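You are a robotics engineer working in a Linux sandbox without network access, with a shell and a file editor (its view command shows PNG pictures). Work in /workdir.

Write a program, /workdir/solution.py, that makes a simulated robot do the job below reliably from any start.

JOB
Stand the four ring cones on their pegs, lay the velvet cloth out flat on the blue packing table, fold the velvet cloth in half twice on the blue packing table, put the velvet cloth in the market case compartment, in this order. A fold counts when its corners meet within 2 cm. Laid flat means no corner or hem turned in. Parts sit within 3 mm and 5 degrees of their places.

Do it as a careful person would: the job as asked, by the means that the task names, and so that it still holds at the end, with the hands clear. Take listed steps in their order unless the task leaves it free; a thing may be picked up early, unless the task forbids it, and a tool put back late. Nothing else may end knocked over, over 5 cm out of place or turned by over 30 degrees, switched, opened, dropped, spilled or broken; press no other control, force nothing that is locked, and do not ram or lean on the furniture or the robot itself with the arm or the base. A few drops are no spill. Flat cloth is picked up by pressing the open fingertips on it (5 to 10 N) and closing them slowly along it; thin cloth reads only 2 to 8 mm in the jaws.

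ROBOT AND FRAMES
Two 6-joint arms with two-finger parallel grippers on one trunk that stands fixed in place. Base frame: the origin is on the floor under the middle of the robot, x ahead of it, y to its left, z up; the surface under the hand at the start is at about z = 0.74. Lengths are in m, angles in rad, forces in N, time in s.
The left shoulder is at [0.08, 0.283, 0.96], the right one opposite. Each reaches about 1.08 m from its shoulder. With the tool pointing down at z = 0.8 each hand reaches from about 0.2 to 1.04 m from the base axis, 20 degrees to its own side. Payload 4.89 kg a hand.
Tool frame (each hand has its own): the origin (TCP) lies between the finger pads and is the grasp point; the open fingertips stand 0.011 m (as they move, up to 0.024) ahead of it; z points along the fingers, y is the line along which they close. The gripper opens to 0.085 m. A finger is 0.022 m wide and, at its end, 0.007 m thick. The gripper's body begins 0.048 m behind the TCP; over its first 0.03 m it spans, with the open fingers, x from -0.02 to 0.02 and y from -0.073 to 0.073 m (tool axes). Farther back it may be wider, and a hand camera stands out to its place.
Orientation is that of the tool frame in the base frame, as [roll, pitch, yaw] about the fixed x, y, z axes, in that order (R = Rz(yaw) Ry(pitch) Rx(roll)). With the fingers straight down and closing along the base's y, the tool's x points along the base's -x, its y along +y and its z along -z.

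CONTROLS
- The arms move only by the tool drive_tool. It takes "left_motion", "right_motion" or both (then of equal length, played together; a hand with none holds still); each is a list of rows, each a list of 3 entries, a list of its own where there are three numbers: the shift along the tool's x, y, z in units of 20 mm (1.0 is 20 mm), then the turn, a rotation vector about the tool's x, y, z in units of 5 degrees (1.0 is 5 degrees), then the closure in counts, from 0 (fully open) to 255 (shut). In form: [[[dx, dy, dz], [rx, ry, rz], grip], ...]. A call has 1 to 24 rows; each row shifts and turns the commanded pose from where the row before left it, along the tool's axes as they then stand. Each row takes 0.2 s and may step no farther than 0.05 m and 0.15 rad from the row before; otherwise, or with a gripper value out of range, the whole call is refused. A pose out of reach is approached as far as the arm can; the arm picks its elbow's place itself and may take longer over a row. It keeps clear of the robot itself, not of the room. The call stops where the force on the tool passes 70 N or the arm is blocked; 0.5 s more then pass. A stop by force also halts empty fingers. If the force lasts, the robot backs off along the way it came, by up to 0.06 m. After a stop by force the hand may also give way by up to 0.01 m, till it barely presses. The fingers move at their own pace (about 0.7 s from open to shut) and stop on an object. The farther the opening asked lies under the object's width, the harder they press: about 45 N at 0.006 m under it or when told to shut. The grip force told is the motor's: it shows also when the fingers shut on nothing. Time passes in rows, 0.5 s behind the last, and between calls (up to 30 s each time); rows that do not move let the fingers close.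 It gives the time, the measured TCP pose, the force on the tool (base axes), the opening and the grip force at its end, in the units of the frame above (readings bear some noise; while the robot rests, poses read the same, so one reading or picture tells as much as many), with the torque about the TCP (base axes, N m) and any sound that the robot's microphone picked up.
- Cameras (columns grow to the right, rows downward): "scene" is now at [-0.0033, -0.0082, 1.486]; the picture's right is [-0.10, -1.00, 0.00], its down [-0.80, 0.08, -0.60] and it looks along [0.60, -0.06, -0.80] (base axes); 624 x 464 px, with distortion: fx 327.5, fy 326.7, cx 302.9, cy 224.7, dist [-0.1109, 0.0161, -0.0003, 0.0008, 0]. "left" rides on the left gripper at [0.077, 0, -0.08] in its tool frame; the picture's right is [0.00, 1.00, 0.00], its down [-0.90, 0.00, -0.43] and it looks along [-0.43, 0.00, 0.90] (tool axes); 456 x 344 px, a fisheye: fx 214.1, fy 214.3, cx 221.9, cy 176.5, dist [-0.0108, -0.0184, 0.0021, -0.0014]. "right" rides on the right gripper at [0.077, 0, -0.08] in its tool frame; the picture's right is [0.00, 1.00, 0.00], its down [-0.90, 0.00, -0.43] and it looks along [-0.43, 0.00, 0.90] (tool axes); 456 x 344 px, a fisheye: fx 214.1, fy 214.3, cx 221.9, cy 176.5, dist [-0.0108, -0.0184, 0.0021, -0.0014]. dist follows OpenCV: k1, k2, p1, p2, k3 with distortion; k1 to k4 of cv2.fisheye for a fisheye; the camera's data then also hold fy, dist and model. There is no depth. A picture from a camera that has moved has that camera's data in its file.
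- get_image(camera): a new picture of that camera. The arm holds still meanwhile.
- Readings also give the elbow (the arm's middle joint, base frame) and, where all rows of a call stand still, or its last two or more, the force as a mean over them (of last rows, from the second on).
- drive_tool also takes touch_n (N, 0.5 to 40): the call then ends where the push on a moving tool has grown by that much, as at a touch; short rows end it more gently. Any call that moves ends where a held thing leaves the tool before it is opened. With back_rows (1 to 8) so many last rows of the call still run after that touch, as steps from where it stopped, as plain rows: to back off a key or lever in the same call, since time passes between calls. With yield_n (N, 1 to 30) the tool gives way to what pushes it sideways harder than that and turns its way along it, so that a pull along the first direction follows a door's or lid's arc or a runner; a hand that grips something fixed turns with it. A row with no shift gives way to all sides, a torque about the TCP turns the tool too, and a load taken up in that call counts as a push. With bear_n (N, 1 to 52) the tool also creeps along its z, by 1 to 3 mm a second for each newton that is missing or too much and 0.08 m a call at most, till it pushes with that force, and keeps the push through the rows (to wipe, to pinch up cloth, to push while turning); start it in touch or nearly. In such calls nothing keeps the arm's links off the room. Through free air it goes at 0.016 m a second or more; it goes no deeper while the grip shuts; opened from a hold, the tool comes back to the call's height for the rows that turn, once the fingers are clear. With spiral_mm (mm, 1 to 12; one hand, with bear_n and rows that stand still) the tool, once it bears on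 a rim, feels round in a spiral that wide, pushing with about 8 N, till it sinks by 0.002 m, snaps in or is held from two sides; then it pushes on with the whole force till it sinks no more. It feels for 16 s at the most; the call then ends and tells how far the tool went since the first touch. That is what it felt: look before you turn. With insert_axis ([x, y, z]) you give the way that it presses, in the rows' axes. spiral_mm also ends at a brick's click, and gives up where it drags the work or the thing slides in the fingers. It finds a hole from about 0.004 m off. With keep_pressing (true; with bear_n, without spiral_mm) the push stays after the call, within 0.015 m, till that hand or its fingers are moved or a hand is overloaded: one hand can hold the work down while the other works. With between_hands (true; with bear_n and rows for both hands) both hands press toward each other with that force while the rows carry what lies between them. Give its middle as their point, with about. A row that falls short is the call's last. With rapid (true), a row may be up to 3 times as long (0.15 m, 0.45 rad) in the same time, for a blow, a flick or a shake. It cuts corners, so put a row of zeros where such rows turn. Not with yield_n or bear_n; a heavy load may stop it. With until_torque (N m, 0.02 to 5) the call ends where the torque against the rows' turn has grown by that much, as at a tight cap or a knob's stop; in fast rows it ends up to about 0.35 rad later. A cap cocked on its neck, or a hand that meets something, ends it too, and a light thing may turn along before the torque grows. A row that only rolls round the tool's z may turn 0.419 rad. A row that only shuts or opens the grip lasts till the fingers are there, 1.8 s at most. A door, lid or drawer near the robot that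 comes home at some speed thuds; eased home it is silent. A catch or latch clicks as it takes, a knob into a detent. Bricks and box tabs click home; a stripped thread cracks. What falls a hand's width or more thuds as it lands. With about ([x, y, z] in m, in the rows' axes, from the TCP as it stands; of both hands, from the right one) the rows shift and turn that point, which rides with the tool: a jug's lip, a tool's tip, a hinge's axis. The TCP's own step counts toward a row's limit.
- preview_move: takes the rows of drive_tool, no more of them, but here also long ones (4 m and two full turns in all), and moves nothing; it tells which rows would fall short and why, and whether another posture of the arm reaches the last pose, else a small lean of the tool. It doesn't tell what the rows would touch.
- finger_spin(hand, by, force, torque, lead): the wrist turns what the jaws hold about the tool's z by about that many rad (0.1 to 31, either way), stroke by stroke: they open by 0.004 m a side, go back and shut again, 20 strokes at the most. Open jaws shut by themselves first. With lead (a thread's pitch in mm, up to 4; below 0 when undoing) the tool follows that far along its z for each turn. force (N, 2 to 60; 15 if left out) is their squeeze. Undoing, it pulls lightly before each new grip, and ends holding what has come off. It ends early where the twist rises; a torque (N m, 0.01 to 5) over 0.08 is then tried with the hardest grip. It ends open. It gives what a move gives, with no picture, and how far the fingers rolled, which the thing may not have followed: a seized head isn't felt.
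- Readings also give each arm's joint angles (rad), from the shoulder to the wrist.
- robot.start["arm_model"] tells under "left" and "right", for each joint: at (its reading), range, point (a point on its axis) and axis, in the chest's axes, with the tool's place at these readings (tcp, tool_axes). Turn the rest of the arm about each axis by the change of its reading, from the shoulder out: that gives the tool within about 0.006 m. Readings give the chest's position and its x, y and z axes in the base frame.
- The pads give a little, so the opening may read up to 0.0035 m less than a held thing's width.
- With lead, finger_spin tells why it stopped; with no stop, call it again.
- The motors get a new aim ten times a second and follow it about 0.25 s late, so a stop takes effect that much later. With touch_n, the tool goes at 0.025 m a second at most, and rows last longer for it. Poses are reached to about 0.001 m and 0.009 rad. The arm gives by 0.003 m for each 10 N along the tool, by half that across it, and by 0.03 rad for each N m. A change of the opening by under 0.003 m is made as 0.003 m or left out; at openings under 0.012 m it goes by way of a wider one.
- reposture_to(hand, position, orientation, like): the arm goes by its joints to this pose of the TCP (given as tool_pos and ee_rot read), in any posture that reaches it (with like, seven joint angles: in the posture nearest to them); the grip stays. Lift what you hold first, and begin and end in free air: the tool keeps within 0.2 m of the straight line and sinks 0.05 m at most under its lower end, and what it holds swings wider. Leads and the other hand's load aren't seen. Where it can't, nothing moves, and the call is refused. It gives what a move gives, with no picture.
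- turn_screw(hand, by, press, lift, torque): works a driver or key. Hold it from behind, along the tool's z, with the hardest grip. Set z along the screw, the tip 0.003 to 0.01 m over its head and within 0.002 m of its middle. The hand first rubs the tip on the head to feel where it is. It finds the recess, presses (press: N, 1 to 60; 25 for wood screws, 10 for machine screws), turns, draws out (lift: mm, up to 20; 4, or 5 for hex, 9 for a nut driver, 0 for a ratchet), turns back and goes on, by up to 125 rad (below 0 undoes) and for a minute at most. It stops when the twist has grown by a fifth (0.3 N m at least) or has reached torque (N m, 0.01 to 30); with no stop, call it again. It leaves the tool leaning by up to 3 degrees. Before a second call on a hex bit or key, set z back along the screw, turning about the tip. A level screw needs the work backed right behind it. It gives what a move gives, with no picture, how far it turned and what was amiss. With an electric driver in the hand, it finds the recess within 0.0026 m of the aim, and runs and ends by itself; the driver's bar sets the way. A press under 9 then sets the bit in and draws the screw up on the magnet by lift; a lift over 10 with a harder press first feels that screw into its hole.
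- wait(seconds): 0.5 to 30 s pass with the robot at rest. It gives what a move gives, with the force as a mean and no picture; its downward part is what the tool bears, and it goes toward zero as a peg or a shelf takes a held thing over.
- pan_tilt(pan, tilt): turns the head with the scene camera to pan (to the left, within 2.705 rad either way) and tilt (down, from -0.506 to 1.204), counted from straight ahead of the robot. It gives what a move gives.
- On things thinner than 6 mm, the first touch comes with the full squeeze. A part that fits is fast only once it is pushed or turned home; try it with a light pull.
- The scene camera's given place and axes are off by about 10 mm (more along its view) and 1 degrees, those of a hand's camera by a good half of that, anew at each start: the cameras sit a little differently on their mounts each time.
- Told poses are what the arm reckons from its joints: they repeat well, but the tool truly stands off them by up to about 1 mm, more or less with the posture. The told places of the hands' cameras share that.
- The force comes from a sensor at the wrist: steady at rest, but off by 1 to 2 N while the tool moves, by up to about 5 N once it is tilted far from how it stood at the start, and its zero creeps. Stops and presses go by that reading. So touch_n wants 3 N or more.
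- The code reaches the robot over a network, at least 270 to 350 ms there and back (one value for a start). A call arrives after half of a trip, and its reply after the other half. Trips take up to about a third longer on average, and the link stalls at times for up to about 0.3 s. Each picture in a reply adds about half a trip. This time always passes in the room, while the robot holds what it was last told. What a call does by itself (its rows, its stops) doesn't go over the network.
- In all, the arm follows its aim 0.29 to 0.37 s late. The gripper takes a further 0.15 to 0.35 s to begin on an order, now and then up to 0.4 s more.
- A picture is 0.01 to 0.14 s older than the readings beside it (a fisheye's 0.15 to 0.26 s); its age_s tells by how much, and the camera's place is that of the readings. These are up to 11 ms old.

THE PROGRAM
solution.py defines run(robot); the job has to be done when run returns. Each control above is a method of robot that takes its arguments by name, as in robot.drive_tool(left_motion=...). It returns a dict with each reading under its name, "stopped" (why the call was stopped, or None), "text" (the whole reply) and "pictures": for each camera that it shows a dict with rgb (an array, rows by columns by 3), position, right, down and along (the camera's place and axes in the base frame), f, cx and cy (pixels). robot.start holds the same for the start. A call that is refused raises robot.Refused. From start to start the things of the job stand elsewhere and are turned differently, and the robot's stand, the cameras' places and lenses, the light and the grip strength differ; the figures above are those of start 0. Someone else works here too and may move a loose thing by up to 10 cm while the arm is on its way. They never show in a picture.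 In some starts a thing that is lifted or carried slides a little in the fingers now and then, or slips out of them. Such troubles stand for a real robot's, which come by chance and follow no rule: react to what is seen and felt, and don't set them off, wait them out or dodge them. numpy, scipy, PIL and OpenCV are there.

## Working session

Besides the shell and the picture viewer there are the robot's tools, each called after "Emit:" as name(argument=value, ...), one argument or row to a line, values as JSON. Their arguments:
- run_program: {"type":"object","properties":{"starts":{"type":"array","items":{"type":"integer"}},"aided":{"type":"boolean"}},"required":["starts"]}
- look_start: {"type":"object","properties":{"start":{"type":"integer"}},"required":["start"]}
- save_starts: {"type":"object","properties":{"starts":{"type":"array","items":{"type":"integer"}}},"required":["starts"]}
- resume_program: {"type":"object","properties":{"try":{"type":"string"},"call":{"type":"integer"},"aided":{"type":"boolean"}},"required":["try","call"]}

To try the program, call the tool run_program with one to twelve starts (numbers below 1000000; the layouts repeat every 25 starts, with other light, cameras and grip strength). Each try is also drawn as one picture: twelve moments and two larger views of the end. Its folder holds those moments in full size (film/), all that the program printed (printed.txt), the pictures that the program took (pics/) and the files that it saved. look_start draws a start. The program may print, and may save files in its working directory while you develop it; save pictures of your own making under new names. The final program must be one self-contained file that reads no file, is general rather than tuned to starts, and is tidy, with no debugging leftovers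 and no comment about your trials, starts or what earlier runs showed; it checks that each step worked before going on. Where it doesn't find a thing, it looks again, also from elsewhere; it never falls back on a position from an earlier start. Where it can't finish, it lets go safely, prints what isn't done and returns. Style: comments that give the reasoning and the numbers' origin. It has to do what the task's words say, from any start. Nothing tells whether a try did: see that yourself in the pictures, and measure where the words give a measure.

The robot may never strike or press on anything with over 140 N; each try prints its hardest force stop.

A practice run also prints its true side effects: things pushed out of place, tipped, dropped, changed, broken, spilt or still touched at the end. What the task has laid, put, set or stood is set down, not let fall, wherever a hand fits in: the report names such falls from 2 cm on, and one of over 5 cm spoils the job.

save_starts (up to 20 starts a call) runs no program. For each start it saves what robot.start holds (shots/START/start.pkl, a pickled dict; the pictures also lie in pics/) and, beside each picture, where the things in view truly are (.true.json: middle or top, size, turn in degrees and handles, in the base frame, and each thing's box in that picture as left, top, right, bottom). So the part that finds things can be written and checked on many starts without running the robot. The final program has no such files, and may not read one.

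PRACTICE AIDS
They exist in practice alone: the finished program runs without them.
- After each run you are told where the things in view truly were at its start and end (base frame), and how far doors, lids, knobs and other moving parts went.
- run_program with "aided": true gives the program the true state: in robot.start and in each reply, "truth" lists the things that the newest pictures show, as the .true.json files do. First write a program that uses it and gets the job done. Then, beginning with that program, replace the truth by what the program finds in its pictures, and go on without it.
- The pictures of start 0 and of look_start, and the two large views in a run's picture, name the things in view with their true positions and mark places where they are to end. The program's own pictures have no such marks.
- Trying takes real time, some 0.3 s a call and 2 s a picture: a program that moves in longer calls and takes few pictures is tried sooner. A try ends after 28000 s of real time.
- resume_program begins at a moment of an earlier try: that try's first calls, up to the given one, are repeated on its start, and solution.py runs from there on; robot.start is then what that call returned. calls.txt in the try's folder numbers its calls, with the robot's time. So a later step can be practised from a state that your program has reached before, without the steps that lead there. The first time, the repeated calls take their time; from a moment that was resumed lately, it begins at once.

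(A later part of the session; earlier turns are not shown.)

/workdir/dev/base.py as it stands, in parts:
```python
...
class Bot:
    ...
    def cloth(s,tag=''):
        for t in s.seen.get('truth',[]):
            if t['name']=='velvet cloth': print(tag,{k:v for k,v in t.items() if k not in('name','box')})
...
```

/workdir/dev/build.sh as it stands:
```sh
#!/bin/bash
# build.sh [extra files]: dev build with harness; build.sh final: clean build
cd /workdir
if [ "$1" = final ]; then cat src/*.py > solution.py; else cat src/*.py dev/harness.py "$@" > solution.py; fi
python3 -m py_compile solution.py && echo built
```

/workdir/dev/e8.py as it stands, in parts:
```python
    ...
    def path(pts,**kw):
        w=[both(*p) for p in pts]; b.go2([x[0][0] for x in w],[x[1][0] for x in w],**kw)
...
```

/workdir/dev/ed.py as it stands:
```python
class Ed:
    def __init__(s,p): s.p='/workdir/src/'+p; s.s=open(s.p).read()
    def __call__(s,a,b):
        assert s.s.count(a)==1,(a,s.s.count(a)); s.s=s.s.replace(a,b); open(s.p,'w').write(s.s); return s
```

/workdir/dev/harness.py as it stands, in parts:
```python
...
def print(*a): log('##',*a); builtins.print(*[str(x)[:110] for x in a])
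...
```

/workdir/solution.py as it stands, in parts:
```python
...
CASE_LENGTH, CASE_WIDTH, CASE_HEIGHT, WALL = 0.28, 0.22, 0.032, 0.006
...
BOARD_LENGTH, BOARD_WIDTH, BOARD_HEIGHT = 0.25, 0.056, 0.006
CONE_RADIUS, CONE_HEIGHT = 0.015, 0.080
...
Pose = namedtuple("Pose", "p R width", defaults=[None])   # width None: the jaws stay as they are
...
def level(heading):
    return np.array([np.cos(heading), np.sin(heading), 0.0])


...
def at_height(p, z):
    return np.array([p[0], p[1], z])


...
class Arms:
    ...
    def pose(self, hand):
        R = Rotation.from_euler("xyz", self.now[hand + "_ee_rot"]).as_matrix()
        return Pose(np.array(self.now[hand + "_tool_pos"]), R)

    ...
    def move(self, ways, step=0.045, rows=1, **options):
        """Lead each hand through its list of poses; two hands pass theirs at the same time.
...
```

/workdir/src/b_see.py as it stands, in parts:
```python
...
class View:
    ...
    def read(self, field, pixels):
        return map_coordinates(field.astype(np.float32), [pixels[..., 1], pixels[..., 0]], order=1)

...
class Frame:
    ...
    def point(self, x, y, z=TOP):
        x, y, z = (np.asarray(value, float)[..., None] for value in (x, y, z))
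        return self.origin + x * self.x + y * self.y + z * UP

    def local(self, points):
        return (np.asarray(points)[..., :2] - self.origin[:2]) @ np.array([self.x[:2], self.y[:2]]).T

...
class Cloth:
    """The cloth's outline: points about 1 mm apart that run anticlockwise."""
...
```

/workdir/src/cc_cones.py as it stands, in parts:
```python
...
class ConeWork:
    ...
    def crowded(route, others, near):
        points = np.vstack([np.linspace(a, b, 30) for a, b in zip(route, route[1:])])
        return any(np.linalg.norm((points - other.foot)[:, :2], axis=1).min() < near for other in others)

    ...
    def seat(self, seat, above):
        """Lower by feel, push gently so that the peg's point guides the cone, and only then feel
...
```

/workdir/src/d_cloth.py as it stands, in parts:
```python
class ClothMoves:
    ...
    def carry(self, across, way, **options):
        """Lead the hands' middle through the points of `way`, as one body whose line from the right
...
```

```bash
cd /workdir; sed -n 1,290p src/b_see.py
```

```text
# ---------------------------------------------------------------- seeing
class View:
    """One picture of a hand's fisheye, with the camera's place and the colours in it.

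    Colours are taken relative to the table's blue in the same picture, which cancels exposure and
    colour cast. `red` and `blue` are then log(R/G) and log(B/G); they read 0 and 0 on the table,
    0.17 and -0.13 on the board, 0.22 and -0.25 on a cone, 0.49 and -0.52 on the case, and
    0.4 to 1 and -0.1 to 0.3 on the velvet."""

    def __init__(self, picture, hand, mount):
        self.picture, self.hand = picture, hand
        self.place(mount)
        rgb = picture["rgb"].astype(np.float32)
        logs = np.log(cv2.GaussianBlur(rgb, (0, 0), 0.8) + 2)
        lit = cv2.GaussianBlur(rgb, (0, 0), 1.5).mean(2) > 30
        blueness = cv2.GaussianBlur(logs[..., 2] - logs[..., 0], (0, 0), 1.5)
        table = np.median(logs[lit & (blueness > np.percentile(blueness[lit], 92) - 0.15)], axis=0)
        logs -= table
        self.red, self.blue = logs[..., 0] - logs[..., 1], logs[..., 2] - logs[..., 1]
        self.bright = logs[..., 1]
        self.rgb = rgb / np.exp(table)
        self.open = self.unhidden(rgb)

    def place(self, mount):
        """mount: how far the camera sits off its told place (shift, rotation vector; own axes)."""
        told = np.column_stack([self.picture[axis] for axis in ("right", "down", "along")])
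        self.eye = np.array(self.picture["position"]) + told @ mount[:3]
        self.axes = told @ turn(mount[3:])

    def unhidden(self, rgb):
        """The pixels inside the lens's circle that the hand itself doesn't cover."""
        count, parts = cv2.connectedComponents((cv2.GaussianBlur(rgb, (0, 0), 1.5).max(2) < 16).astype(np.uint8))
        corners = parts[[0, 0, -1, -1], [0, -1, 0, -1]]
        hidden = np.isin(parts, corners[corners > 0]).astype(np.uint8)
        for middle, half in hand_boxes(self.hand.width)[:5]:
            outline = self.pixels(self.hand.p + (middle + half * BOX_CORNERS) @ self.hand.R.T)
            cv2.fillConvexPoly(hidden, cv2.convexHull(outline.astype(np.int32)), 1)
        return cv2.dilate(hidden, np.ones((13, 13), np.uint8)) == 0

    def pixels(self, points):
        c, k = self.picture, self.picture["dist"]
        x, y, z = np.moveaxis((points - self.eye) @ self.axes, -1, 0)
        r = np.hypot(x, y) + 1e-12
        t = np.minimum(np.arctan2(r, z), 1.5)       # the lens's polynomial folds back farther out
        scale = t * (1 + t**2 * (k[0] + t**2 * (k[1] + t**2 * (k[2] + t**2 * k[3])))) / r
        return np.stack([c["f"] * x * scale + c["cx"], c["fy"] * y * scale + c["cy"]], -1)

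    def ground(self, pixels, z):
        """Where the rays of these pixels meet the level z."""
        c, k = self.picture, self.picture["dist"]
        a, b = (pixels[..., 0] - c["cx"]) / c["f"], (pixels[..., 1] - c["cy"]) / c["fy"]
        t = r = np.hypot(a, b) + 1e-12
        for _ in range(6):
            t = np.minimum(r / (1 + t**2 * (k[0] + t**2 * (k[1] + t**2 * (k[2] + t**2 * k[3])))), 1.5)
        ray = np.stack([a / r * np.sin(t), b / r * np.sin(t), np.cos(t)], -1) @ self.axes.T
        return self.eye + ray * ((z - self.eye[2]) / np.minimum(ray[..., 2], -1e-3))[..., None]

    def read(self, field, pixels):
        return map_coordinates(field.astype(np.float32), [pixels[..., 1], pixels[..., 0]], order=1)

    def at(self, field, points):
        return self.read(field, self.pixels(points))

    def all_ground(self, z):
        return self.ground(np.stack(np.meshgrid(*map(np.arange, self.open.shape[::-1])), -1), z)

    def shows(self, table, margin):
        """The pixels whose rays end on the table, at least `margin` inside its blue field."""
        return self.open & table.covers(self.all_ground(TOP), margin)

    def is_table(self):
        paler = np.clip(self.bright, 0, 0.3) / 3        # the top's sheen washes its blue out
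        return self.open & (np.abs(self.red) < 0.1 + paler) & (np.abs(self.blue) < 0.08 + paler / 2)

    def is_wood(self):
        return self.open & (self.red > 0.33) & (self.blue < -0.33)

    def is_gold(self):
        return self.open & (self.blue < -0.4) & (self.red - 0.2 < -0.3 * self.blue)

    def is_velvet(self):
        return self.open & (self.red + self.blue > 0.22) & (self.red > 0.25)

    def purple(self):
        """Red plus blue, less that of the table nearby. Sunlight raises one about as much as it
        lowers the other, so this tells the board (0.045) from a cone (-0.03) in a sunny patch too."""
        both, table = self.red + self.blue, self.is_table().astype(np.float32)
        return both - cv2.GaussianBlur(both * table, (0, 0), 25) / (cv2.GaussianBlur(table, (0, 0), 25) + 1e-3)

    def snap(self, field, points, outward, reach):
        """For points near an edge: the pixels where `field` falls most steeply on the way outward,
        and that way's direction in the picture."""
        start = self.pixels(points)
        along = self.pixels(points + np.cross(UP, outward) * 1e-3) - start
        normal = along[:, ::-1] * [1, -1] / np.linalg.norm(along, axis=1)[:, None]
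        normal *= np.sign(np.sum(normal * (self.pixels(points + outward * 1e-3) - start), axis=1))[:, None]
        steps = np.arange(-reach - 3, reach + 3.01, 0.25)
        profile = self.read(field, start[:, None] + steps[:, None] * normal[:, None])
        slope = gaussian_filter1d(profile, 3.0, axis=1, order=1)
        offset = steps[12 + np.argmin(slope[:, 12:-12], axis=1)]
        return start + offset[:, None] * normal, normal


class Frame:
    """A level frame on the table: x along `heading`, y to its left."""

    def __init__(self, x, y, heading):
        self.origin, self.heading = np.array([x, y, 0.0]), heading
        self.x = level(heading)
        self.y = np.cross(UP, self.x)

    def point(self, x, y, z=TOP):
        x, y, z = (np.asarray(value, float)[..., None] for value in (x, y, z))
        return self.origin + x * self.x + y * self.y + z * UP

    def local(self, points):
        return (np.asarray(points)[..., :2] - self.origin[:2]) @ np.array([self.x[:2], self.y[:2]]).T

    def values(self):
        return np.array([self.origin[0], self.origin[1], self.heading])


class Chart:
    """A square grid of points on a level plane, for looking at pictures as from straight above."""

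    def __init__(self, frame, xs, ys, cell, z):
        self.frame, self.corner, self.cell, self.z = frame, np.array([xs[0], ys[0]]), cell, z
        self.points = frame.point(*np.meshgrid(np.arange(*xs, cell), np.arange(*ys, cell)), z)

    def place(self, cells):
        xy = self.corner + np.asarray(cells, float) * self.cell
        return self.frame.point(xy[..., 0], xy[..., 1], self.z)

    def largest(self, mask, trim, bridge=1):
        """Outline (in cells) of the largest patch, without what is thinner than `trim` cells."""
        mask = cv2.morphologyEx(mask.astype(np.uint8), cv2.MORPH_OPEN, np.ones((trim, trim)))
        mask = cv2.morphologyEx(mask, cv2.MORPH_CLOSE, np.ones((bridge, bridge)))
        outlines = cv2.findContours(mask, cv2.RETR_EXTERNAL, cv2.CHAIN_APPROX_NONE)[0]
        return max(outlines, key=cv2.contourArea)[:, 0] if outlines else None

    def rectangle(self, outline):
        """The frame (x along the longer side), length and width of the tightest rectangle."""
        a, b, c, _ = self.place(cv2.boxPoints(cv2.minAreaRect(outline)))
        long, short = sorted([b - a, c - b], key=np.linalg.norm, reverse=True)
        return Frame(*(a + c)[:2] / 2, heading_of(long)), np.linalg.norm(long), np.linalg.norm(short)


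class Table(Frame):
    """The origin is the blue field's corner nearest the robot. x runs along the front edge, away
    from the robot; the field lies at x > 0 and -DEPTH < y < 0, with the room's wall behind it."""
    DEPTH, LENGTH = 0.52, 1.3

    def chart(self, cell, z=TOP, margin=0.0, length=LENGTH):
        return Chart(self, (-margin, length + margin), (-self.DEPTH - margin, margin), cell, z)

    def covers(self, points, margin=0.0):
        x, y = np.moveaxis(self.local(points), -1, 0)
        return (x > margin) & (x < self.LENGTH - margin) & (y < -margin) & (y > margin - self.DEPTH)


def find_table(view):
    """A first idea of the table's frame: the corner of the blue field that is nearest the robot."""
    chart = Chart(Frame(0, 0, 0), (0.0, 1.6), (-0.9, 0.9), 0.004, TOP)
    blue = view.is_table() & (view.red < 0.09)      # a white wall in daylight reads 0.15
    outline = chart.largest(view.at(blue, chart.points) > 0.5, 3, 9)
    if outline is None:
        return None
    points = chart.place(outline)

    def straightness(heading):      # the long edges gather many points in one line
        across = points @ level(heading + np.pi / 2)
        return np.sum(np.bincount(((across - across.min()) / 0.008).astype(int)).astype(float) ** 2)

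    heading = max(np.radians(np.arange(-20, 110, 0.5)), key=straightness)
    frame = Frame(0, 0, heading)
    x, y = frame.local(points).T
    if np.ptp(y) < 0.8 * Table.DEPTH:
        return None
    return Table(*frame.point(x[y > y.max() - 0.8 * Table.DEPTH].min(), y.max())[:2], heading)


def fit_edges(views, samples, field, trusted, start, mount=None):
    """Move a frame (and, if given, the camera's mount) till its edges lie on those in the pictures.
    samples(view) gives edge points and outward directions in that frame; trusted(view, inside,
    outside) tells by the colours on both sides which edges are the ones sought.
    Returns the frame's values, the mount, and the number of edge points that agree within a pixel."""
    values = np.array(start, float) if mount is None else np.r_[start, mount]
    prior = np.array([0.008] * 3 + [0.015] * 3)     # about the mounts' stated scatter

    def settle(values):
        if mount is not None:
            for view in views:
                view.place(values[3:])
        return Frame(*values[:3])

    def misses(values):
        frame = settle(values)
        return np.concatenate([np.sum((view.pixels(frame.point(*local.T)) - found) * normal, axis=1)
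                               for view, local, found, normal in edges])

    for reach in (14, 8, 4, 2):
        frame, edges = settle(values), []
        for view in views:
            local, outward = samples(view, frame)
            outward = outward[:, :1] * frame.x + outward[:, 1:] * frame.y
            found, normal = view.snap(field(view), frame.point(*local.T), outward, reach)
            good = trusted(view, found - 3 * normal, found + 3 * normal)
            edges.append((view, local[good], found[good], normal[good]))
        if sum(len(edge[1]) for edge in edges) < 12:
            return values[:3], mount, 0
        # The slight pull toward `start` holds the frame in a direction that no visible edge fixes.
        values = least_squares(lambda v: np.r_[misses(v), (v[:3] - start) * 60, v[3:] / prior[:len(v) - 3] * 0.3],
                               values, loss="cauchy", f_scale=reach / 5, x_scale=0.01).x
    return values[:3], values[3:], int(np.sum(np.abs(misses(values)) < 1.0))


def warmth(view):
    """Red less blue is linear in the pixels, so a blurred edge stays in its place."""
    return view.rgb[..., 0] - view.rgb[..., 2]


def fit_table(views, table):
    """Fit the front edge and the near end, where the blue field meets its white edging."""
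    along, across = np.linspace(0.03, 0.9, 60), np.linspace(0.03, Table.DEPTH - 0.03, 40)
    local = np.array([[x, 0.0, TOP] for x in along] + [[0.0, -y, TOP] for y in across])
    outward = np.array([[0.0, 1.0]] * len(along) + [[-1.0, 0.0]] * len(across))

    def trusted(view, inside, outside):
        return (view.read(view.is_table(), inside) > 0.9) & (view.read(view.bright, outside) > 0.15)

    values, _, agree = fit_edges(views, lambda view, frame: (local, outward), lambda view: -view.rgb[..., 0],
                                 trusted, table.values())
    return Table(*values) if agree >= 40 else None


def find_case(view, table, heading=None):
    """A first idea of the case's frame, x toward the pegs; `heading` is how it was last seen."""
    chart = table.chart(0.002, TOP + CASE_HEIGHT)
    wood = view.is_wood() & view.shows(table, -RIM)        # the floor is wooden too
    outline = chart.largest(view.at(wood, chart.points) > 0.5, 3, 7)
    if outline is None:
        return None
    frame, length, width = chart.rectangle(outline)
    if abs(length - CASE_LENGTH) > 0.03 or abs(width - CASE_WIDTH) > 0.03:
        return None

    def divider(frame):         # its top is a bright line with shade on both sides
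        grid = np.meshgrid(DIVIDER_X + np.arange(-0.024, 0.024, 0.001), np.linspace(-0.08, 0.08, 30))
        profile = view.at(view.bright, frame.point(*grid, TOP + CASE_HEIGHT)).mean(0)
        return np.max(profile[8:-8] - (profile[:-16] + profile[16:]) / 2)

    both = [frame, Frame(*frame.origin[:2], wrap(frame.heading + np.pi))]
    return max(both, key=divider if heading is None else lambda f: np.cos(f.heading - heading))


def fit_case(views, case, mount=None, agreeing=35):
    """Fit the case's outline against the blue table; returns its frame (or None) and the mount."""
    def samples(view, frame):
        half, eye = np.array([CASE_LENGTH, CASE_WIDTH]) / 2, frame.local(view.eye)
        local, outward = [], []
        for out in np.array([[1.0, 0.0], [0.0, 1.0], [-1.0, 0.0], [0.0, -1.0]]):
            # Seen from outside a wall, the outline is that wall's foot; else it is its top.
            z = TOP if eye @ out > half @ np.abs(out) else TOP + CASE_HEIGHT
            for share in np.linspace(-0.92, 0.92, 30):
                local.append([*(out + share * out[::-1]) * half, z])
                outward.append(out)
        return np.array(local), np.array(outward)

    def trusted(view, inside, outside):
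        return (view.read(view.is_wood(), inside) > 0.5) & (view.read(view.open & (view.red < 0.15), outside) > 0.5)

    values, mount, agree = fit_edges(views, samples, warmth, trusted, case.values(), mount)
    return Frame(*values) if agree >= agreeing * len(views) else None, mount


def in_case(case, points):
    return np.all(np.abs(case.local(points)) < np.array([CASE_LENGTH, CASE_WIDTH]) / 2, axis=-1)


def peg_places(case):
    """The feet of the four pegs, the one nearest the table's front edge first."""
    return case.point(PEG_X, PEG_PITCH * np.array([1.5, 0.5, -0.5, -1.5]), TOP + WALL)


def find_board(view, table):
    chart = table.chart(0.002, TOP + BOARD_HEIGHT, -0.02)
    purple = cv2.GaussianBlur(view.purple(), (0, 0), 1.5)
    grey = view.open & (view.red > 0.1) & (view.red < 0.4) & (purple > 0.01) & (purple < 0.12)
```

```bash
cd /workdir; sed -n 290,560p src/b_see.py
```

```text
    grey = view.open & (view.red > 0.1) & (view.red < 0.4) & (purple > 0.01) & (purple < 0.12)
    outline = chart.largest(view.at(grey, chart.points) > 0.5, 9)
    if outline is None:
        return None
    frame, length, width = chart.rectangle(outline)
    if abs(length - BOARD_LENGTH) > 0.03 or abs(width - BOARD_WIDTH) > 0.02:
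        return None
    return frame if frame.x @ table.x > 0 else Frame(*frame.origin[:2], wrap(frame.heading + np.pi))


Cone = namedtuple("Cone", "foot axis")


def cone_circles(cone):
    side = unit(np.cross(cone.axis, [1.0, 0.0, 0.0] if abs(cone.axis[2]) > 0.9 else UP))
    angles = np.linspace(0, 2 * np.pi, 20, endpoint=False)[:, None]
    ring = np.cos(angles) * side + np.sin(angles) * np.cross(cone.axis, side)
    return cone.foot + CONE_PROFILE[:, :1, None] * cone.axis + CONE_PROFILE[:, 1:, None] * ring


class ConeFinder:
    """Fits the cones' outline, in any attitude, to the ivory patches of one or more pictures."""
    ZOOM = 3        # outlines are drawn this much finer than the pixels

    def __init__(self, views, table, case):
        self.views, self.table, self.votes = views, table, []
        for view in views:
            # Ivory is redder than the table and less red than the wood. Outside the case it must also
            # be yellower than the table's sheen and greener than the board.
            ivory = np.clip((-0.15 - view.blue) / 0.06, 0, 1) * np.clip((0.04 - view.purple()) / 0.03, 0, 1)
            ivory[in_case(case, view.all_ground(TOP + CASE_HEIGHT))] = 1
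            ivory *= np.clip((view.red - 0.05) / 0.1, 0, 1) * np.clip((0.41 - view.red) / 0.08, 0, 1)
            # Against the dark case it may be overexposed and lose its hue; table and board stay under 170.
            ivory = np.maximum(ivory, np.clip((view.picture["rgb"].min(2) - 170.0) / 30, 0, 1))
            # The table's edging and the wall are ivory as well, so only the blue field votes.
            vote = ((2 * ivory - 1) * (view.shows(table, 0.008) & ~view.is_gold())).astype(np.float32)
            self.votes.append(cv2.resize(vote, None, fx=self.ZOOM, fy=self.ZOOM, interpolation=cv2.INTER_LINEAR))

    def outline(self, view, vote, cone):
        """The part of the votes round the cone's outline, and that outline as a mask on it."""
        circles = (view.pixels(cone_circles(cone)) + 0.5) * self.ZOOM - 0.5
        low = np.clip(circles.min((0, 1)).astype(int), 0, None)
        high = np.clip(circles.max((0, 1)).astype(int) + 2, 0, None)
        patch = vote[low[1]:high[1], low[0]:high[0]]
        mask = np.zeros(patch.shape, np.uint8)
        if mask.size:
            for pair in zip(circles, circles[1:]):
                cv2.fillConvexPoly(mask, cv2.convexHull(((np.vstack(pair) - low) * 16).astype(np.int32)), 1, shift=4)
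        return patch, mask > 0

    def support(self, cone):
        """Mean vote inside the outlines, and the ivory that they cover (cm2 in a picture)."""
        total = area = covered = 0.0
        for view, vote in zip(self.views, self.votes):
            patch, mask = self.outline(view, vote, cone)
            total, area = total + patch[mask].sum(), area + np.count_nonzero(patch[mask])
            covered += patch[mask].sum() * (100 * (view.eye[2] - TOP) / view.picture["f"] / self.ZOOM) ** 2
        return total / max(area, 1), covered / len(self.views)

    def covered(self, cone):
        return self.support(cone)[1]

    def refine(self, make, start, steps):
        def cost(x):
            cone = make(start + x * steps)
            # It rests on something between the table and the top of the case's walls.
            lowest = cone_circles(cone)[..., 2].min() - TOP
            return 500 * max(0.0, -lowest, lowest - CASE_HEIGHT) - self.covered(cone)

        simplex = np.vstack([np.zeros(len(steps)), np.eye(len(steps))])
        best = minimize(cost, simplex[0], method="Nelder-Mead",
                        options=dict(initial_simplex=simplex, xatol=0.03, fatol=0.01)).x
        return make(start + best * steps)

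    def upright(self, foot):
        return self.refine(lambda v: Cone(at_height(v, foot[2]), UP), foot[:2], np.full(2, 0.004))

    def lying(self, middle):
        """The best fit of a cone that lies flat with its thick part near `middle`."""
        def make(v):
            return Cone(at_height(v, z) - 0.018 * level(v[2]), level(v[2]))

        z = self.stands_on(middle, 0.15) + CONE_RADIUS
        starts = sorted((np.r_[middle[:2], heading] for heading in np.radians(np.arange(0, 360, 20))),
                        key=lambda v: -self.covered(make(v)))
        return max((self.refine(make, start, np.array([0.006, 0.006, 0.2]))
                    for start in starts[:3] + [starts[0] + [0, 0, np.pi]]), key=self.covered)

    def free(self, cone):
        """Refit in all five freedoms, turning about the middle of the thick part."""
        def make(v):
            axis = unit(cone.axis + v[3] * side + v[4] * np.cross(cone.axis, side))
            return Cone(v[:3] - 0.02 * axis, axis)

        side = unit(cone_circles(cone)[0, 0] - cone.foot)
        return self.refine(make, np.r_[cone.foot + 0.02 * cone.axis, 0, 0], np.array([0.004] * 3 + [0.2] * 2))

    def claim(self, cone):
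        for view, vote in zip(self.views, self.votes):
            patch, mask = self.outline(view, vote, cone)
            if mask.size:
                patch[cv2.dilate(mask.astype(np.uint8), np.ones((9, 9))) > 0] = 0

    def stands_on(self, foot, least_blue=0.3):
        """Board and case floor are equally high; the bare table shows as blue round the foot."""
        ring = foot + 0.023 * np.array([level(a) for a in np.linspace(0, 2 * np.pi, 24, endpoint=False)])
        blue = np.mean([view.at(view.is_table(), ring) for view in self.views])
        return TOP if blue > least_blue else TOP + BOARD_HEIGHT

    def seated(self, peg):
        """Whether a cone sits on this peg. One that is perched on the peg's point leans by some 14
        degrees, which hardly moves its outline but takes its tip 20 mm aside."""
        view, cone = self.views[0], self.upright(peg)
        pale = (view.red > 0.08) & ~view.is_wood() & ~view.is_gold()
        tip = view.at(pale, cone.foot + np.linspace(0.065, 0.075, 8)[:, None] * UP)
        if np.linalg.norm(cone.foot - peg) > 0.0045 or self.support(cone)[0] < 0.55 or tip.mean() < 0.75:
            return False
        self.claim(cone)
        return True

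    def fit(self, middle, least_tilt, *guesses):
        """The cone whose thick part is near `middle`: upright, unless a tilted one fits clearly better."""
        standing = self.upright(at_height(middle, TOP + BOARD_HEIGHT))
        standing = self.upright(at_height(standing.foot, self.stands_on(standing.foot)))
        lying = self.lying(middle)
        tipped = max(map(self.free, guesses + (standing, self.free(lying))), key=self.covered)
        # With its further freedoms the free fit always does a little better.
        best = lying if self.covered(tipped) < 1.05 * self.covered(lying) else tipped
        if self.covered(best) < (1 + least_tilt / 4) * self.covered(standing) or best.axis[2] > np.cos(least_tilt):
            return standing
        # Blur widens the outline, which brings a free fit some 4 mm too near the camera.
        return lying if best is lying else tipped._replace(foot=tipped.foot - 0.004 * UP)

    @staticmethod
    def shading(view, cone):
        """How much the brightness varies inside the outline: 0.3 or more on a cone, which is round.
        Sunlight can turn a patch of the board ivory too, but that varies by some 0.1."""
        circles = cone_circles(cone)
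        inner = circles + 0.3 * (circles.mean(1, keepdims=True) - circles)
        return np.ptp(np.percentile(view.at(view.bright, np.linspace(inner[:-1], inner[1:], 5)), [10, 90]))

    def loose(self, most):
        """Up to `most` cones that aren't claimed yet, starting from the thickest ivory patches."""
        cones = []
        for view, vote in zip(self.views, self.votes):
            tried = np.ones(vote.shape, np.uint8)
            for _ in range(most + 4):
                depth = cv2.distanceTransform((vote > 0).astype(np.uint8) * tried, cv2.DIST_L2, 3)
                _, thickness, _, pixel = cv2.minMaxLoc(depth)
                if len(cones) == most or thickness < 3 * self.ZOOM:
                    break
                cv2.circle(tried, pixel, int(1.5 * thickness), 0, -1)
                # A cone that leans by less than 30 degrees rights itself unless something holds it.
                cone = self.fit(view.ground(np.array(pixel) / self.ZOOM, TOP + 0.02), np.radians(30))
                mean, covered = self.support(cone)
                # From straight above a cone covers 7 cm2.
                if mean > 0.5 and covered > 3 and self.shading(view, cone) > 0.25:
                    cones.append(cone)
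                    self.claim(cone)
        return cones


Corner = namedtuple("Corner", "point inward angle")


class Cloth:
    """The cloth's outline: points about 1 mm apart that run anticlockwise."""

    def __init__(self, points, view=None):
        self.view = view
        lengths = np.r_[0, np.cumsum(np.linalg.norm(np.diff(points, axis=0), axis=1))]
        even = np.stack([np.interp(np.arange(0, lengths[-1], 0.001), lengths, axis) for axis in points.T], 1)
        even = gaussian_filter1d(even, 1.5, axis=0, mode="wrap")
        area = np.sum(np.cross(even, np.roll(even, -1, axis=0))[:, 2]) / 2
        self.points, self.area = even if area > 0 else even[::-1], abs(area)
        self.middle = (even.min(0) + even.max(0)) / 2
        along = np.roll(self.points, -4, axis=0) - np.roll(self.points, 4, axis=0)
        self.outward = np.cross(along, UP) / np.linalg.norm(along, axis=1)[:, None]

    def depth(self, point):
        """How far a point lies inside the outline."""
        return cv2.pointPolygonTest(self.points[:, :2].astype(np.float32), (float(point[0]), float(point[1])), True)

    def corners(self):
        """The places where the outline turns outward sharply, judged over 18 mm on either side."""
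        ahead, behind = (np.roll(self.points, shift, axis=0) - self.points for shift in (-18, 18))
        angles = np.arctan2(np.cross(ahead, behind)[:, 2], np.sum(ahead * behind, axis=1)) % (2 * np.pi)
        sharpest = np.all([angles <= np.roll(angles, shift) for shift in range(-15, 16)], axis=0)
        return [Corner(self.points[i], unit(unit(ahead[i]) + unit(behind[i])), angles[i])
                for i in np.nonzero(sharpest & (angles < np.radians(140)))[0]]

    def quadrangle(self):
        """The points where the lines of the four sides cross, anticlockwise."""
        box = cv2.boxPoints(cv2.minAreaRect(self.points[:, :2].astype(np.float32))).astype(float)
        box = box[np.argsort([heading_of(corner - box.mean(0)) for corner in box])]
        lines = []
        for a, b in zip(box, np.roll(box, -1, axis=0)):
            along = unit(b - a)
            share = (self.points[:, :2] - a) @ along / np.linalg.norm(b - a)
            facing = self.outward[:, :2] @ [along[1], -along[0]] > 0.7
            side = self.points[facing & (np.abs(share - 0.5) < 0.42), :2]
            if len(side) < 5:
                side = np.array([a, b])
            dx, dy, x, y = cv2.fitLine(side.astype(np.float32), cv2.DIST_L1, 0, 1e-4, 1e-3).ravel()
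            lines.append([dy, -dx, dx * y - dy * x])
        crossings = np.cross(np.roll(lines, 1, axis=0), lines)
        return np.c_[crossings[:, :2] / crossings[:, 2:], np.full(4, self.points[0, 2])]

    def hems(self, direction):
        """The quadrangle's corners, beginning with the right one of the side that faces `direction`."""
        corners = self.quadrangle()
        return np.roll(corners, -np.argmax((corners + np.roll(corners, -1, axis=0)) @ direction), axis=0)

    def size(self):
        """Width and length of the tightest rectangle."""
        return sorted(cv2.minAreaRect(self.points[:, :2].astype(np.float32))[1])

    def kite(self, short_of):
        """The narrow end of a long outline, and the two places `short_of` its broad end."""
        far = np.linalg.norm(self.points[:, None] - self.points[None, ::5], axis=2).max(1)
        one = np.argmax(far)
        other = np.argmax(np.linalg.norm(self.points - self.points[one], axis=1))
        count, steps = len(self.points), int(1000 * short_of)
        tip, tail = sorted((one, other), key=lambda i: np.linalg.norm(self.points[i - steps] - self.points[(i + steps) % count]))
        return (Corner(self.points[tip], unit(self.points[tail] - self.points[tip]), np.pi / 2),
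                [Corner(self.points[i % count], -self.outward[i % count], np.pi) for i in (tail - steps, tail + steps)])

    def shortfalls(self):
        """Lay the flat cloth's square over the outline. Returns points round that square, the way
        outward at each, and how far the cloth stays behind there."""
        def misfit(values):     # cloth may be missing inside the square, but can't lie outside it
            distance = box_distance(np.abs(Frame(*values).local(self.points)) - half)
            return np.sum(np.where(distance > 0, 2 * distance, 0.004 * np.log1p(np.abs(distance) / 0.004)))

        half = CLOTH_SIDE / 2
        a, b, _, _ = self.quadrangle()
        start = np.r_[self.middle[:2], heading_of(b - a)]
        simplex = start + np.vstack([np.zeros(3), np.diag([0.01, 0.01, 0.05])])
        frame = Frame(*minimize(misfit, start, method="Nelder-Mead", options=dict(initial_simplex=simplex)).x)
        shares = np.array([[x, y] for x in np.linspace(-1, 1, 7) for y in np.linspace(-1, 1, 7) if max(abs(x), abs(y)) == 1])
        points = frame.point(*(shares * half).T)
        outward = [unit(np.fix(x) * frame.x + np.fix(y) * frame.y) for x, y in shares]
        return points, np.array(outward), np.array([-self.depth(point) for point in points])

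    def agrees_with(self, view, near):
        """Whether the outline round the point `near` is still where a new picture shows it."""
        close = np.linalg.norm(self.points - near, axis=1) < 0.07
        inside, outside = (self.points[close] + self.outward[close] * way for way in (-0.008, 0.012))
        seen = (view.at(view.open, inside) > 0.9) & (view.at(view.open, outside) > 0.9)
        same = (view.at(view.is_velvet(), inside) > 0.5) & (view.at(view.is_velvet(), outside) < 0.5)
        return np.count_nonzero(same & seen) >= 0.5 * np.count_nonzero(seen)


def find_cloth(view, table, z):
    """The cloth, as far as it is over the table, and whether the picture shows all of it."""
    chart = table.chart(0.001, z, RIM)
    outline = chart.largest(view.at(view.is_velvet(), chart.points) > 0.5, 4, 7)
    if outline is None or cv2.contourArea(outline) < 2000:      # mm2; a tight heap covers 10000
        return None, False
    cloth = Cloth(chart.place(outline), view)
    around = cloth.points + 0.006 * cloth.outward
    return cloth, bool(np.all(view.at(view.open, around[table.covers(around)]) > 0.5))
```

```bash
cd /workdir; cat src/cc_cones.py
```

```text
# `pose` is where the open hand goes; `held` is the same with the cone midway between the jaws.
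Grip = namedtuple("Grip", "pose held across")


def worth(room):
    """More than 12 mm of room is of no use; less than the pictures' 3 mm of error is a risk."""
    return 0.3 * min(room, 0.012) + 3 * min(room - 0.003, 0.0) + 5 * min(room, 0.0)


def drawn_back(pose, by):
    return pose._replace(p=pose.p - by * pose.R[:, 2])


class ConeWork:
    """Step one: the four cones onto the pegs."""
    # Where on a cone the pads may begin, and its width there; the gaps between the open jaws and
    # the cone; and how far the fingertips pass its axis, if the floor lets them. The last number of
    # each is its cost, in the units of worth().
    ZONES = ((0.012, 0.030, 0.0), (0.023, 0.030, 0.004), (-0.009, 0.030, 0.004), (0.0355, 0.024, 0.005),
             (0.050, 0.0166, 0.007))
    GAPS = ((0.008, 0.008, 0.0), (0.004, 0.004, 0.002), (0.001, 0.008, 0.005), (0.008, 0.001, 0.005),
            (-0.002, 0.011, 0.011), (0.011, -0.002, 0.011))     # a finger may edge the cone off a wall
    BITES = ((0.012, 0.0), (0.005, 0.004), (0.0, 0.006))
    APPROACH = 0.08          # from this far back the fingertips are above all cones
    ATTEMPTS = 40
    SLIDE = 0.022            # a cone may slide 20 mm down in the jaws before their opening tells

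    def __init__(self, bench):
        self.bench, self.arms = bench, bench.arms
        self.failed = []     # the poses of grips that came to nothing

    def run(self):
        for attempt in range(self.ATTEMPTS):
            try:
                filled, empty, loose = self.survey()
                if not empty:
                    return
                # Clear the pegs' bay first, then the compartment, and leave fallen and awkward cones till there
                # is more room round them. Of the rest, the one at the bay's end leaves the others out of its way.
                cone = max(loose, key=lambda cone: (self.in_bay(cone), -(self.failures(cone) // 3),
                                                    in_case(self.bench.case, cone.foot), cone.axis[2] == 1,
                                                    cone.foot @ self.bench.case.x))
                others = filled + [other for other in loose if other is not cone]
                if cone.axis[2] < 1 or self.failures(cone) or self.in_bay(cone):
                    cone = self.look_closely(cone, others, attempt)
                if self.failures(cone) % 2 and self.roll_clear(cone, others):
                    continue
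                grip = self.best_grip(cone, others)
                self.failed.append(grip.pose)       # till it has worked
                if cone.axis[2] == 1:
                    self.put_on_peg(cone, grip, empty[0], others)
                else:
                    self.stand_up(cone, grip, others)
                self.failed.pop()
            except Mishap as mishap:
                print("cones, trying again:", mishap)
                self.bench.free_hands()
        raise Unfinished("not all cones are on their pegs")

    def in_bay(self, cone):
        middle = cone.foot + 0.02 * cone.axis
        return bool(in_case(self.bench.case, middle) and self.bench.case.local(middle)[0] > DIVIDER_X - CONE_RADIUS / 2)

    def failures(self, cone):
        return sum(np.linalg.norm((pose.p - cone.foot - 0.03 * cone.axis)[:2]) < 0.04 for pose in self.failed)

    def survey(self):
        """The cones that sit on pegs, the empty pegs, and the cones found elsewhere."""
        bench = self.bench
        views = [bench.find_case_again()]
        x = bench.table.local(bench.case.origin)[0]
        finder = bench.cone_finder(views)
        pegs = peg_places(bench.case)
        seated = [finder.seated(peg) for peg in pegs]
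        filled = [Cone(peg, UP) for peg, taken in zip(pegs, seated) if taken]
        empty = [peg for peg, taken in zip(pegs, seated) if not taken]
        if not empty:
            return filled, empty, []
        perched = [Cone(peg, UP) for peg in empty if finder.support(Cone(peg, UP))[0] > 0]
        # Behind the case, on either side of it, and over it. It takes two views to tell a cone's tilt.
        for places in ([(x + 0.08, -0.3), (x - 0.04, -0.3)], [(x - 0.25, -0.1), (x - 0.25, -0.3)],
                       [(x + 0.3, -0.05), (x + 0.25, -0.25)], [(x + 0.1, -0.1), (x - 0.1, -0.1)]):
            views += [bench.look_from_front(*place, 0.3) for place in places]
            finder = bench.cone_finder(views[-3:])
            for cone in filled:
                finder.claim(cone)
            loose = finder.loose(len(empty))
            if not any(map(self.in_bay, loose)):        # the hand may have hidden the bay in these views
                loose += perched
            if loose:
                return filled, empty, loose
        raise Mishap("a cone wasn't found")

    def look_closely(self, cone, others, attempt):
        """A cone's attitude from three near views, other ones each time. Its height shows only
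        between views that lie on both sides of it."""
        middle, table = cone.foot + 0.02 * cone.axis, self.bench.table
        eyes = [table.local(middle + 0.02 * table.y + 0.045 * level(attempt + np.radians(angle))) for angle in (0, 120, 240)]
        finder = self.bench.cone_finder([self.bench.look_from_front(*eye, 0.22) for eye in eyes])
        for other in others:
            finder.claim(other)
        near = finder.fit(middle, np.radians(10), cone)
        if finder.support(near)[0] < 0.45:
            raise Mishap("a cone is no longer where it was")
        return near

    def attitudes(self, cone):
        """The hand's attitudes that close across the cone and lean by 42 degrees at most, with their
        costs. A fallen cone can be stood up at once if the hand comes from its tip's side, within 60
        degrees, with the camera on that side too."""
        upright = cone.axis[2] == 1
        side = unit(cone_circles(cone)[0, 0] - cone.foot)
        # A cone that lies against a wall is best taken rolled by 36 degrees: one fingertip then just
        # clears the wall's top and the other the floor.
        steps = (range(0, 360, 10), range(-40, 41, 4)) if upright else (range(0, 360, 12), range(-174, 180, 12))
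        for roll, swing in itertools.product(*steps):
            y = turn(cone.axis * np.radians(roll)) @ side
            z = turn(y * np.radians(swing)) @ -cone.axis
            R = np.column_stack([np.cross(y, z), y, z])
            lean = np.arccos(np.clip(-z[2], -1, 1))
            cost = 0.001 * (1 + R[:, 0] @ self.bench.case.y) + (0.03 if upright else 0.003) * lean
            if lean < np.radians(42):
                yield cost + 0.007 * (not self.can_raise(cone, R)), R

    @staticmethod
    def can_raise(cone, R):
        return -R[:, 2] @ cone.axis > (0.49 if R[:, 0] @ cone.axis > 0 else 0.75)

    def obstacles(self, middle, others):
        """All that a hand on the cone at `middle` must avoid; a peg inside the cone isn't in its way."""
        balls = self.bench.obstacles(others)
        return balls[np.linalg.norm(balls[:, :3] - middle, axis=1) > CONE_RADIUS - 0.002]

    def best_grip(self, cone, others):
        obstacles = self.obstacles(cone.foot + 0.02 * cone.axis, others)
        floor = max(TOP, cone_circles(cone)[..., 2].min())
        options = [(cost + sum(choice[-1] for choice in choices), R, *choices) for cost, R in self.attitudes(cone)
                   for choices in itertools.product(self.ZONES, self.GAPS, self.BITES)]
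        best, best_score = None, -np.inf
        for cost, R, (begin, across, _), (one, other, _), (bite, _) in sorted(options, key=lambda option: option[0]):
            if worth(1.0) - cost < best_score:
                break
            along = begin + bite * abs(R[:, 2] @ cone.axis) + FINGER_HALF_WIDTH * abs(R[:, 0] @ cone.axis)
            tips, width = cone.foot + along * cone.axis + bite * R[:, 2], across + one + other
            aside = (one - other) / 2 * R[:, 1]
            lowest = (tips + aside)[2] - FINGER_HALF_WIDTH * abs(R[2, 0]) - (width / 2 + 0.007) * abs(R[2, 1])
            short = max(0.0, floor + 0.002 - lowest) / -R[2, 2]
            held = drawn_back(Pose(tips, R, width), TIP_SHUT + short)
            pose = held._replace(p=held.p + aside)
            way = (raised(pose, 0.11), drawn_back(pose, self.APPROACH), pose)
            if bite - short < -0.0015 or not all(reaches("left", stop) for stop in way):
                continue
            alike = sum(np.linalg.norm(pose.p - old.p) < 0.012 and abs(R[:, 1] @ old.R[:, 1]) > 0.9 for old in self.failed)
            room = min(clearance(drawn_back(pose, back), obstacles) for back in (0.0, 0.02, 0.045))
            score = worth(room) - cost - 0.5 * short - 0.012 * alike
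            if score > best_score:
                best, best_score = Grip(pose, held, across), score
        if best is None:
            raise Unfinished("a cone is out of reach")
        return best

    def best_place(self, cone, grip, middles, rise, others):
        """The hand's pose that brings the middle of the cone's thick part to one of `middles`, with
        its axis at the angle `rise` above the level."""
        obstacles = self.obstacles(middles[0], others)
        across = grip.held.R[:, 1]
        held = np.column_stack([cone.axis, across, np.cross(cone.axis, across)])
        options = []
        for middle, heading, side in itertools.product(middles, np.radians(np.arange(0, 360, 10)), (1, -1)):
            axis, y = np.cos(rise) * level(heading) + np.sin(rise) * UP, side * level(heading + np.pi / 2)
            Q = np.column_stack([axis, y, np.cross(axis, y)]) @ held.T
            pose = Pose(middle + Q @ (grip.held.p - cone.foot - 0.02 * cone.axis), Q @ grip.held.R, grip.across + 0.012)
            if pose.R[2, 2] < -0.4 and all(reaches("left", raised(pose, up)) for up in (0.0, 0.12)):
                turned = np.linalg.norm(attitude("left", pose) - attitude("left", grip.held))
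                # Leaning across the arm's plane keeps the wrist's joints off the table.
                options.append((worth(clearance(pose, obstacles)) - 0.01 * pose.R[2, 2] - 0.0003 * turned
                                - 0.003 * abs(pose.R[:, 2] @ level(azimuth("left", pose)))
                                - 0.002 * axis @ self.bench.case.x, pose))
        if not options:
            raise Mishap("the cone can't be set down from this grip")
        return max(options, key=lambda option: option[0])[1]

    def take(self, grip):
        """Come down on a cone by feel, close, and make sure that it is in the jaws."""
        arms = self.arms
        arms.move({"left": [drawn_back(grip.pose, self.APPROACH - 0.01)]})
        touched = arms.move({"left": [grip.pose]}, step=0.01, touch_n=6)
        if np.linalg.norm(arms.pose("left").p - grip.pose.p) < 0.006:
            arms.move({"left": [drawn_back(arms.pose("left"), 0.001 if touched else 0.0)._replace(width=grip.across)]})
            arms.hold(["left"], SHUT)
            if abs(arms.opening("left") - grip.across) < (0.004 if grip.across > 0.025 else 0.008):
                return
            arms.hold(["left"], grip.pose.width)
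        arms.move({"left": [drawn_back(grip.pose, self.APPROACH)]}, step=0.02)
        raise Mishap("the jaws didn't get round a cone")

    def put_down(self, place):
        """Lower by feel from above `place`, and let go slowly."""
        self.arms.move({"left": [raised(place, -0.008)._replace(width=None)]}, step=0.005, touch_n=3)
        self.arms.hold(["left"], place.width, rows=4)
        self.arms.move({"left": [drawn_back(self.arms.pose("left"), self.APPROACH)]}, step=0.02)

    @staticmethod
    def crowded(route, others, near):
        points = np.vstack([np.linspace(a, b, 30) for a, b in zip(route, route[1:])])
        return any(np.linalg.norm((points - other.foot)[:, :2], axis=1).min() < near for other in others)

    def put_on_peg(self, cone, grip, peg, others):
        bench, arms = self.bench, self.arms
        seat = self.best_place(cone, grip, [peg + 0.02 * UP], np.pi / 2, others)
        bench.travel(left=drawn_back(grip.pose, self.APPROACH))
        finder = bench.cone_finder([bench.picture()])
        near = finder.upright(cone.foot)
        if np.linalg.norm(near.foot - cone.foot) > 0.01 or finder.support(near)[0] < 0.5:
            raise Mishap("a cone is no longer where it was")
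        grip = Grip(*(pose._replace(p=pose.p + near.foot - cone.foot) for pose in grip[:2]), grip.across)
        self.take(grip)

        # Low over the case's walls, so that a cone that slips has only a short fall, and into the
        # bay from the compartment, clear of the cones that are there.
        before = seat._replace(p=seat.p - 0.065 * bench.case.x)
        over = BOARD_HEIGHT + CONE_HEIGHT if self.crowded([grip.pose.p, before.p, seat.p], others, 0.046) else CASE_HEIGHT

        def carry(*poses):
            slid = 0.014 * (arms.opening("left") < grip.across - 0.004)
            z = TOP + over + self.SLIDE + slid + grip.held.p[2] - cone.foot[2]
            arms.move({"left": [Pose(at_height(pose.p, z), pose.R) for pose in poses]}, step=0.03)
            return slid

        carry(grip.pose)
        carry(grip.pose, before)
        if bench.case_is_in_place():
            slid = carry(before, seat)
            if self.seat(seat, PEG_HEIGHT + self.SLIDE + slid):
                arms.hold(["left"], seat.width)
                arms.move({"left": [drawn_back(arms.pose("left"), self.APPROACH)]}, step=0.03)
                return
            carry(seat)
        carry(before, grip.pose)
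        self.put_down(grip.pose)
        raise Mishap("a cone didn't find its peg")

    def seat(self, seat, above):
        """Lower by feel, push gently so that the peg's point guides the cone, and only then feel
        round. A cone can only have slid down in the jaws, so at full depth it is on its peg."""
        arms = self.arms
        upward = seat.R.T @ UP

        def is_down():
            return arms.pose("left").p[2] < seat.p[2] + 0.006

        # The jaws centre the cone along their own line; across it the pictures' error remains.
        for aside in (0.0, 0.003, -0.003):
            goal = Pose(seat.p + aside * unit(at_height(seat.R[:, 0], 0)), seat.R)
            arms.move({"left": [Pose(at_height(p, seat.p[2] + above), seat.R) for p in (arms.pose("left").p, goal.p)]})
            arms.move({"left": [raised(goal, -0.003)]}, step=0.005, touch_n=4)
            if not is_down():
                arms.hold(["left"], rows=12, bear_n=6, insert_axis=(-upward).tolist())
            if is_down():
                return True
            felt = arms.hold(["left"], rows=3, bear_n=8, spiral_mm=4, insert_axis=(-upward).tolist())
            if is_down() or "sank" in (felt or ""):
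                return True
        return False

    def roll_clear(self, cone, others):
        """Roll a lying cone away from what leaves no room for a finger beside it; returns whether it
        did. It goes half as far as the fingertips on it, and so stays behind on their 22 mm of width."""
        if abs(cone.axis[2]) > 0.3:
            return False
        middle, side = cone.foot + 0.016 * cone.axis, unit(np.cross(UP, cone.axis))
        balls = self.obstacles(middle, others)
        beside = balls[np.abs((balls[:, :3] - middle) @ cone.axis) < 0.014]

        def room(shift):
            return np.min(np.abs((beside[:, :3] - middle) @ side - shift) - beside[:, 3], initial=1.0) - CONE_RADIUS

        way = max((1, -1), key=lambda way: room(way * 0.01))
        if room(0.0) > 0.012 or room(way * 0.01) < max(room(0.0), 0.002) + 0.005:
            return False
        behind = np.clip(room(0.0), 0.0, 0.007)
        start = middle - behind * way * side + (CONE_RADIUS + TIP_SHUT) * UP
        options = [leaning("left", start, heading_of(side) + half_turn, SHUT) for half_turn in (0, np.pi)]
        pose = max(options, key=lambda pose: worth(clearance(raised(pose, 0.004), balls)) - 0.01 * pose.R[2, 2])
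        self.failed.append(pose)        # it may be stuck, so a grip is tried next in any case
        self.bench.travel(left=raised(pose, 0.06))
        self.arms.move({"left": [raised(pose, -0.008)]}, step=0.008, touch_n=3)
        here = self.arms.pose("left")
        self.arms.hold(["left"], rows=4, bear_n=4)
        self.arms.move({"left": [Pose(at_height(here.p + 2 * (0.009 + behind) * way * side, self.arms.pose("left").p[2]),
                                      here.R)]}, step=0.004, bear_n=4)
        self.arms.lift(["left"], 0.06, step=0.02)
        return True

    def stand_up(self, cone, grip, others):
        """Bring a fallen cone into the empty compartment, whose walls keep it from rolling away.
        Stand it up there if the grip allows; else lay it down, to be taken anew."""
        bench, arms = self.bench, self.arms
        # The last 8 degrees are left to the cone, which rights itself from 30.
        rise, height = (np.radians(82), 0.022) if self.can_raise(cone, grip.pose.R) else (0.0, CONE_RADIUS)
        spots = [bench.case.point(COMPARTMENT_X + x, y, TOP + WALL + height) for x in (-0.02, 0.02) for y in (0, -0.04, 0.04)]
        spots = [spot for spot in spots if not self.crowded([spot, spot], others, 0.06)] or spots
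        place = self.best_place(cone, grip, spots, rise, others)
        bench.travel(left=drawn_back(grip.pose, self.APPROACH))
        self.take(grip)
        over = BOARD_HEIGHT + CONE_HEIGHT if self.crowded([grip.pose.p, place.p], others, 0.09) else CASE_HEIGHT
        z = TOP + over + 0.07           # the cone's far end swings this far below the hand at most
        arms.move({"left": [Pose(at_height(pose.p, z), pose.R) for pose in (grip.pose, place)]
                   + [raised(place, self.SLIDE)._replace(width=None)]}, step=0.03)
        self.put_down(place)
```

```bash
cd /workdir; python3 - <<'E'
import sys; sys.path.insert(0,'dev')
from ed import Ed
e=Ed('b_see.py')
e('''        tip, tail = sorted((one, other), key=lambda i: np.linalg.norm(self.points[i - steps] - self.points[(i + steps) % count]))''',
'''        tip, tail = sorted((one, other),
                           key=lambda i: np.linalg.norm(self.points[i - steps] - self.points[(i + steps) % count]))''')
e('''        shares = np.array([[x, y] for x in np.linspace(-1, 1, 7) for y in np.linspace(-1, 1, 7) if max(abs(x), abs(y)) == 1])''',
'''        shares = np.array([[x, y] for x in np.linspace(-1, 1, 7) for y in np.linspace(-1, 1, 7)
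                           if max(abs(x), abs(y)) == 1])''')
e=Ed('cc_cones.py')
e('''level(attempt + np.radians(angle))) for angle in (0, 120, 240)]''','''level(attempt + np.radians(angle)))
                for angle in (0, 120, 240)]''')
e('''R[:, 1] @ old.R[:, 1]) > 0.9 for old in self.failed)''','''R[:, 1] @ old.R[:, 1]) > 0.9
                        for old in self.failed)''')
e('''        over = BOARD_HEIGHT + CONE_HEIGHT if self.crowded([grip.pose.p, before.p, seat.p], others, 0.046) else CASE_HEIGHT''',
'''        over = (BOARD_HEIGHT + CONE_HEIGHT if self.crowded([grip.pose.p, before.p, seat.p], others, 0.046)
                else CASE_HEIGHT)''')
e('''        self.arms.move({"left": [Pose(at_height(here.p + 2 * (0.009 + behind) * way * side, self.arms.pose("left").p[2]),
                                      here.R)]}, step=0.004, bear_n=4)''',
'''        end = at_height(here.p + 2 * (0.009 + behind) * way * side, self.arms.pose("left").p[2])
        self.arms.move({"left": [Pose(end, here.R)]}, step=0.004, bear_n=4)''')
e('''TOP + WALL + height) for x in (-0.02, 0.02) for y in (0, -0.04, 0.04)]''','''TOP + WALL + height)
                 for x in (-0.02, 0.02) for y in (0, -0.04, 0.04)]''')
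e=Ed('d_cloth.py')
e('''Cloth(self.table.point(x + np.array([-1, 1, 1, -1, -1]) * 0.1, y + np.array([-1, -1, 1, 1, -1]) * 0.1))''',
'''Cloth(self.table.point(x + np.array([-1, 1, 1, -1, -1]) * 0.1,
                                           y + np.array([-1, -1, 1, 1, -1]) * 0.1))''')
e('''        grip = max(spots, key=lambda p: min(p @ way, cloth.middle @ way + 0.06) - abs(np.cross(p - cloth.middle, way)[2]))''',
'''        grip = max(spots,
                   key=lambda p: min(p @ way, cloth.middle @ way + 0.06) - abs(np.cross(p - cloth.middle, way)[2]))''')
e('''        self.carry(table.x, [table.point(x, y, z) for y, z in ((0.04, 0.915), (0.04, 0.785), (0.0, 0.775), (-0.18, 0.772))],
                   step=0.02)''','''        self.carry(table.x, [table.point(x, y, z)
                             for y, z in ((0.04, 0.915), (0.04, 0.785), (0.0, 0.775), (-0.18, 0.772))], step=0.02)''')
e('''            if np.all(np.abs([spin, *(table.local(goal) - table.local(middle))]) < slack * np.array([0.07, 0.008, 0.004])):''',
'''            if np.all(np.abs([spin, *(table.local(goal) - table.local(middle))])
                      < slack * np.array([0.07, 0.008, 0.004])):''')
E
dev/build.sh final; awk 'length>120{print FILENAME":"FNR": "length}' solution.py; python3 - <<'E'
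import ast,difflib
a,b=(ast.unparse(ast.parse(open(f).read())).split('\n') for f in ('/workdir/dev/final_071.py','/workdir/solution.py'))
print('\n'.join(difflib.unified_diff(a,b,n=0,lineterm='')))
E
python3 -m pyflakes solution.py 2>/dev/null; cp solution.py dev/final_076.py
```

```text
built
--- 
+++ 
@@ -1173 +1173,2 @@
-        self.arms.move({'left': [Pose(at_height(here.p + 2 * (0.009 + behind) * way * side, self.arms.pose('left').p[2]), here.R)]}, step=0.004, bear_n=4)
+        end = at_height(here.p + 2 * (0.009 + behind) * way * side, self.arms.pose('left').p[2])
+        self.arms.move({'left': [Pose(end, here.R)]}, step=0.004, bear_n=4)
@@ -1278,0 +1280,2 @@
+        if one_ridge:
+            arms.lift(hands, 0.003)
```

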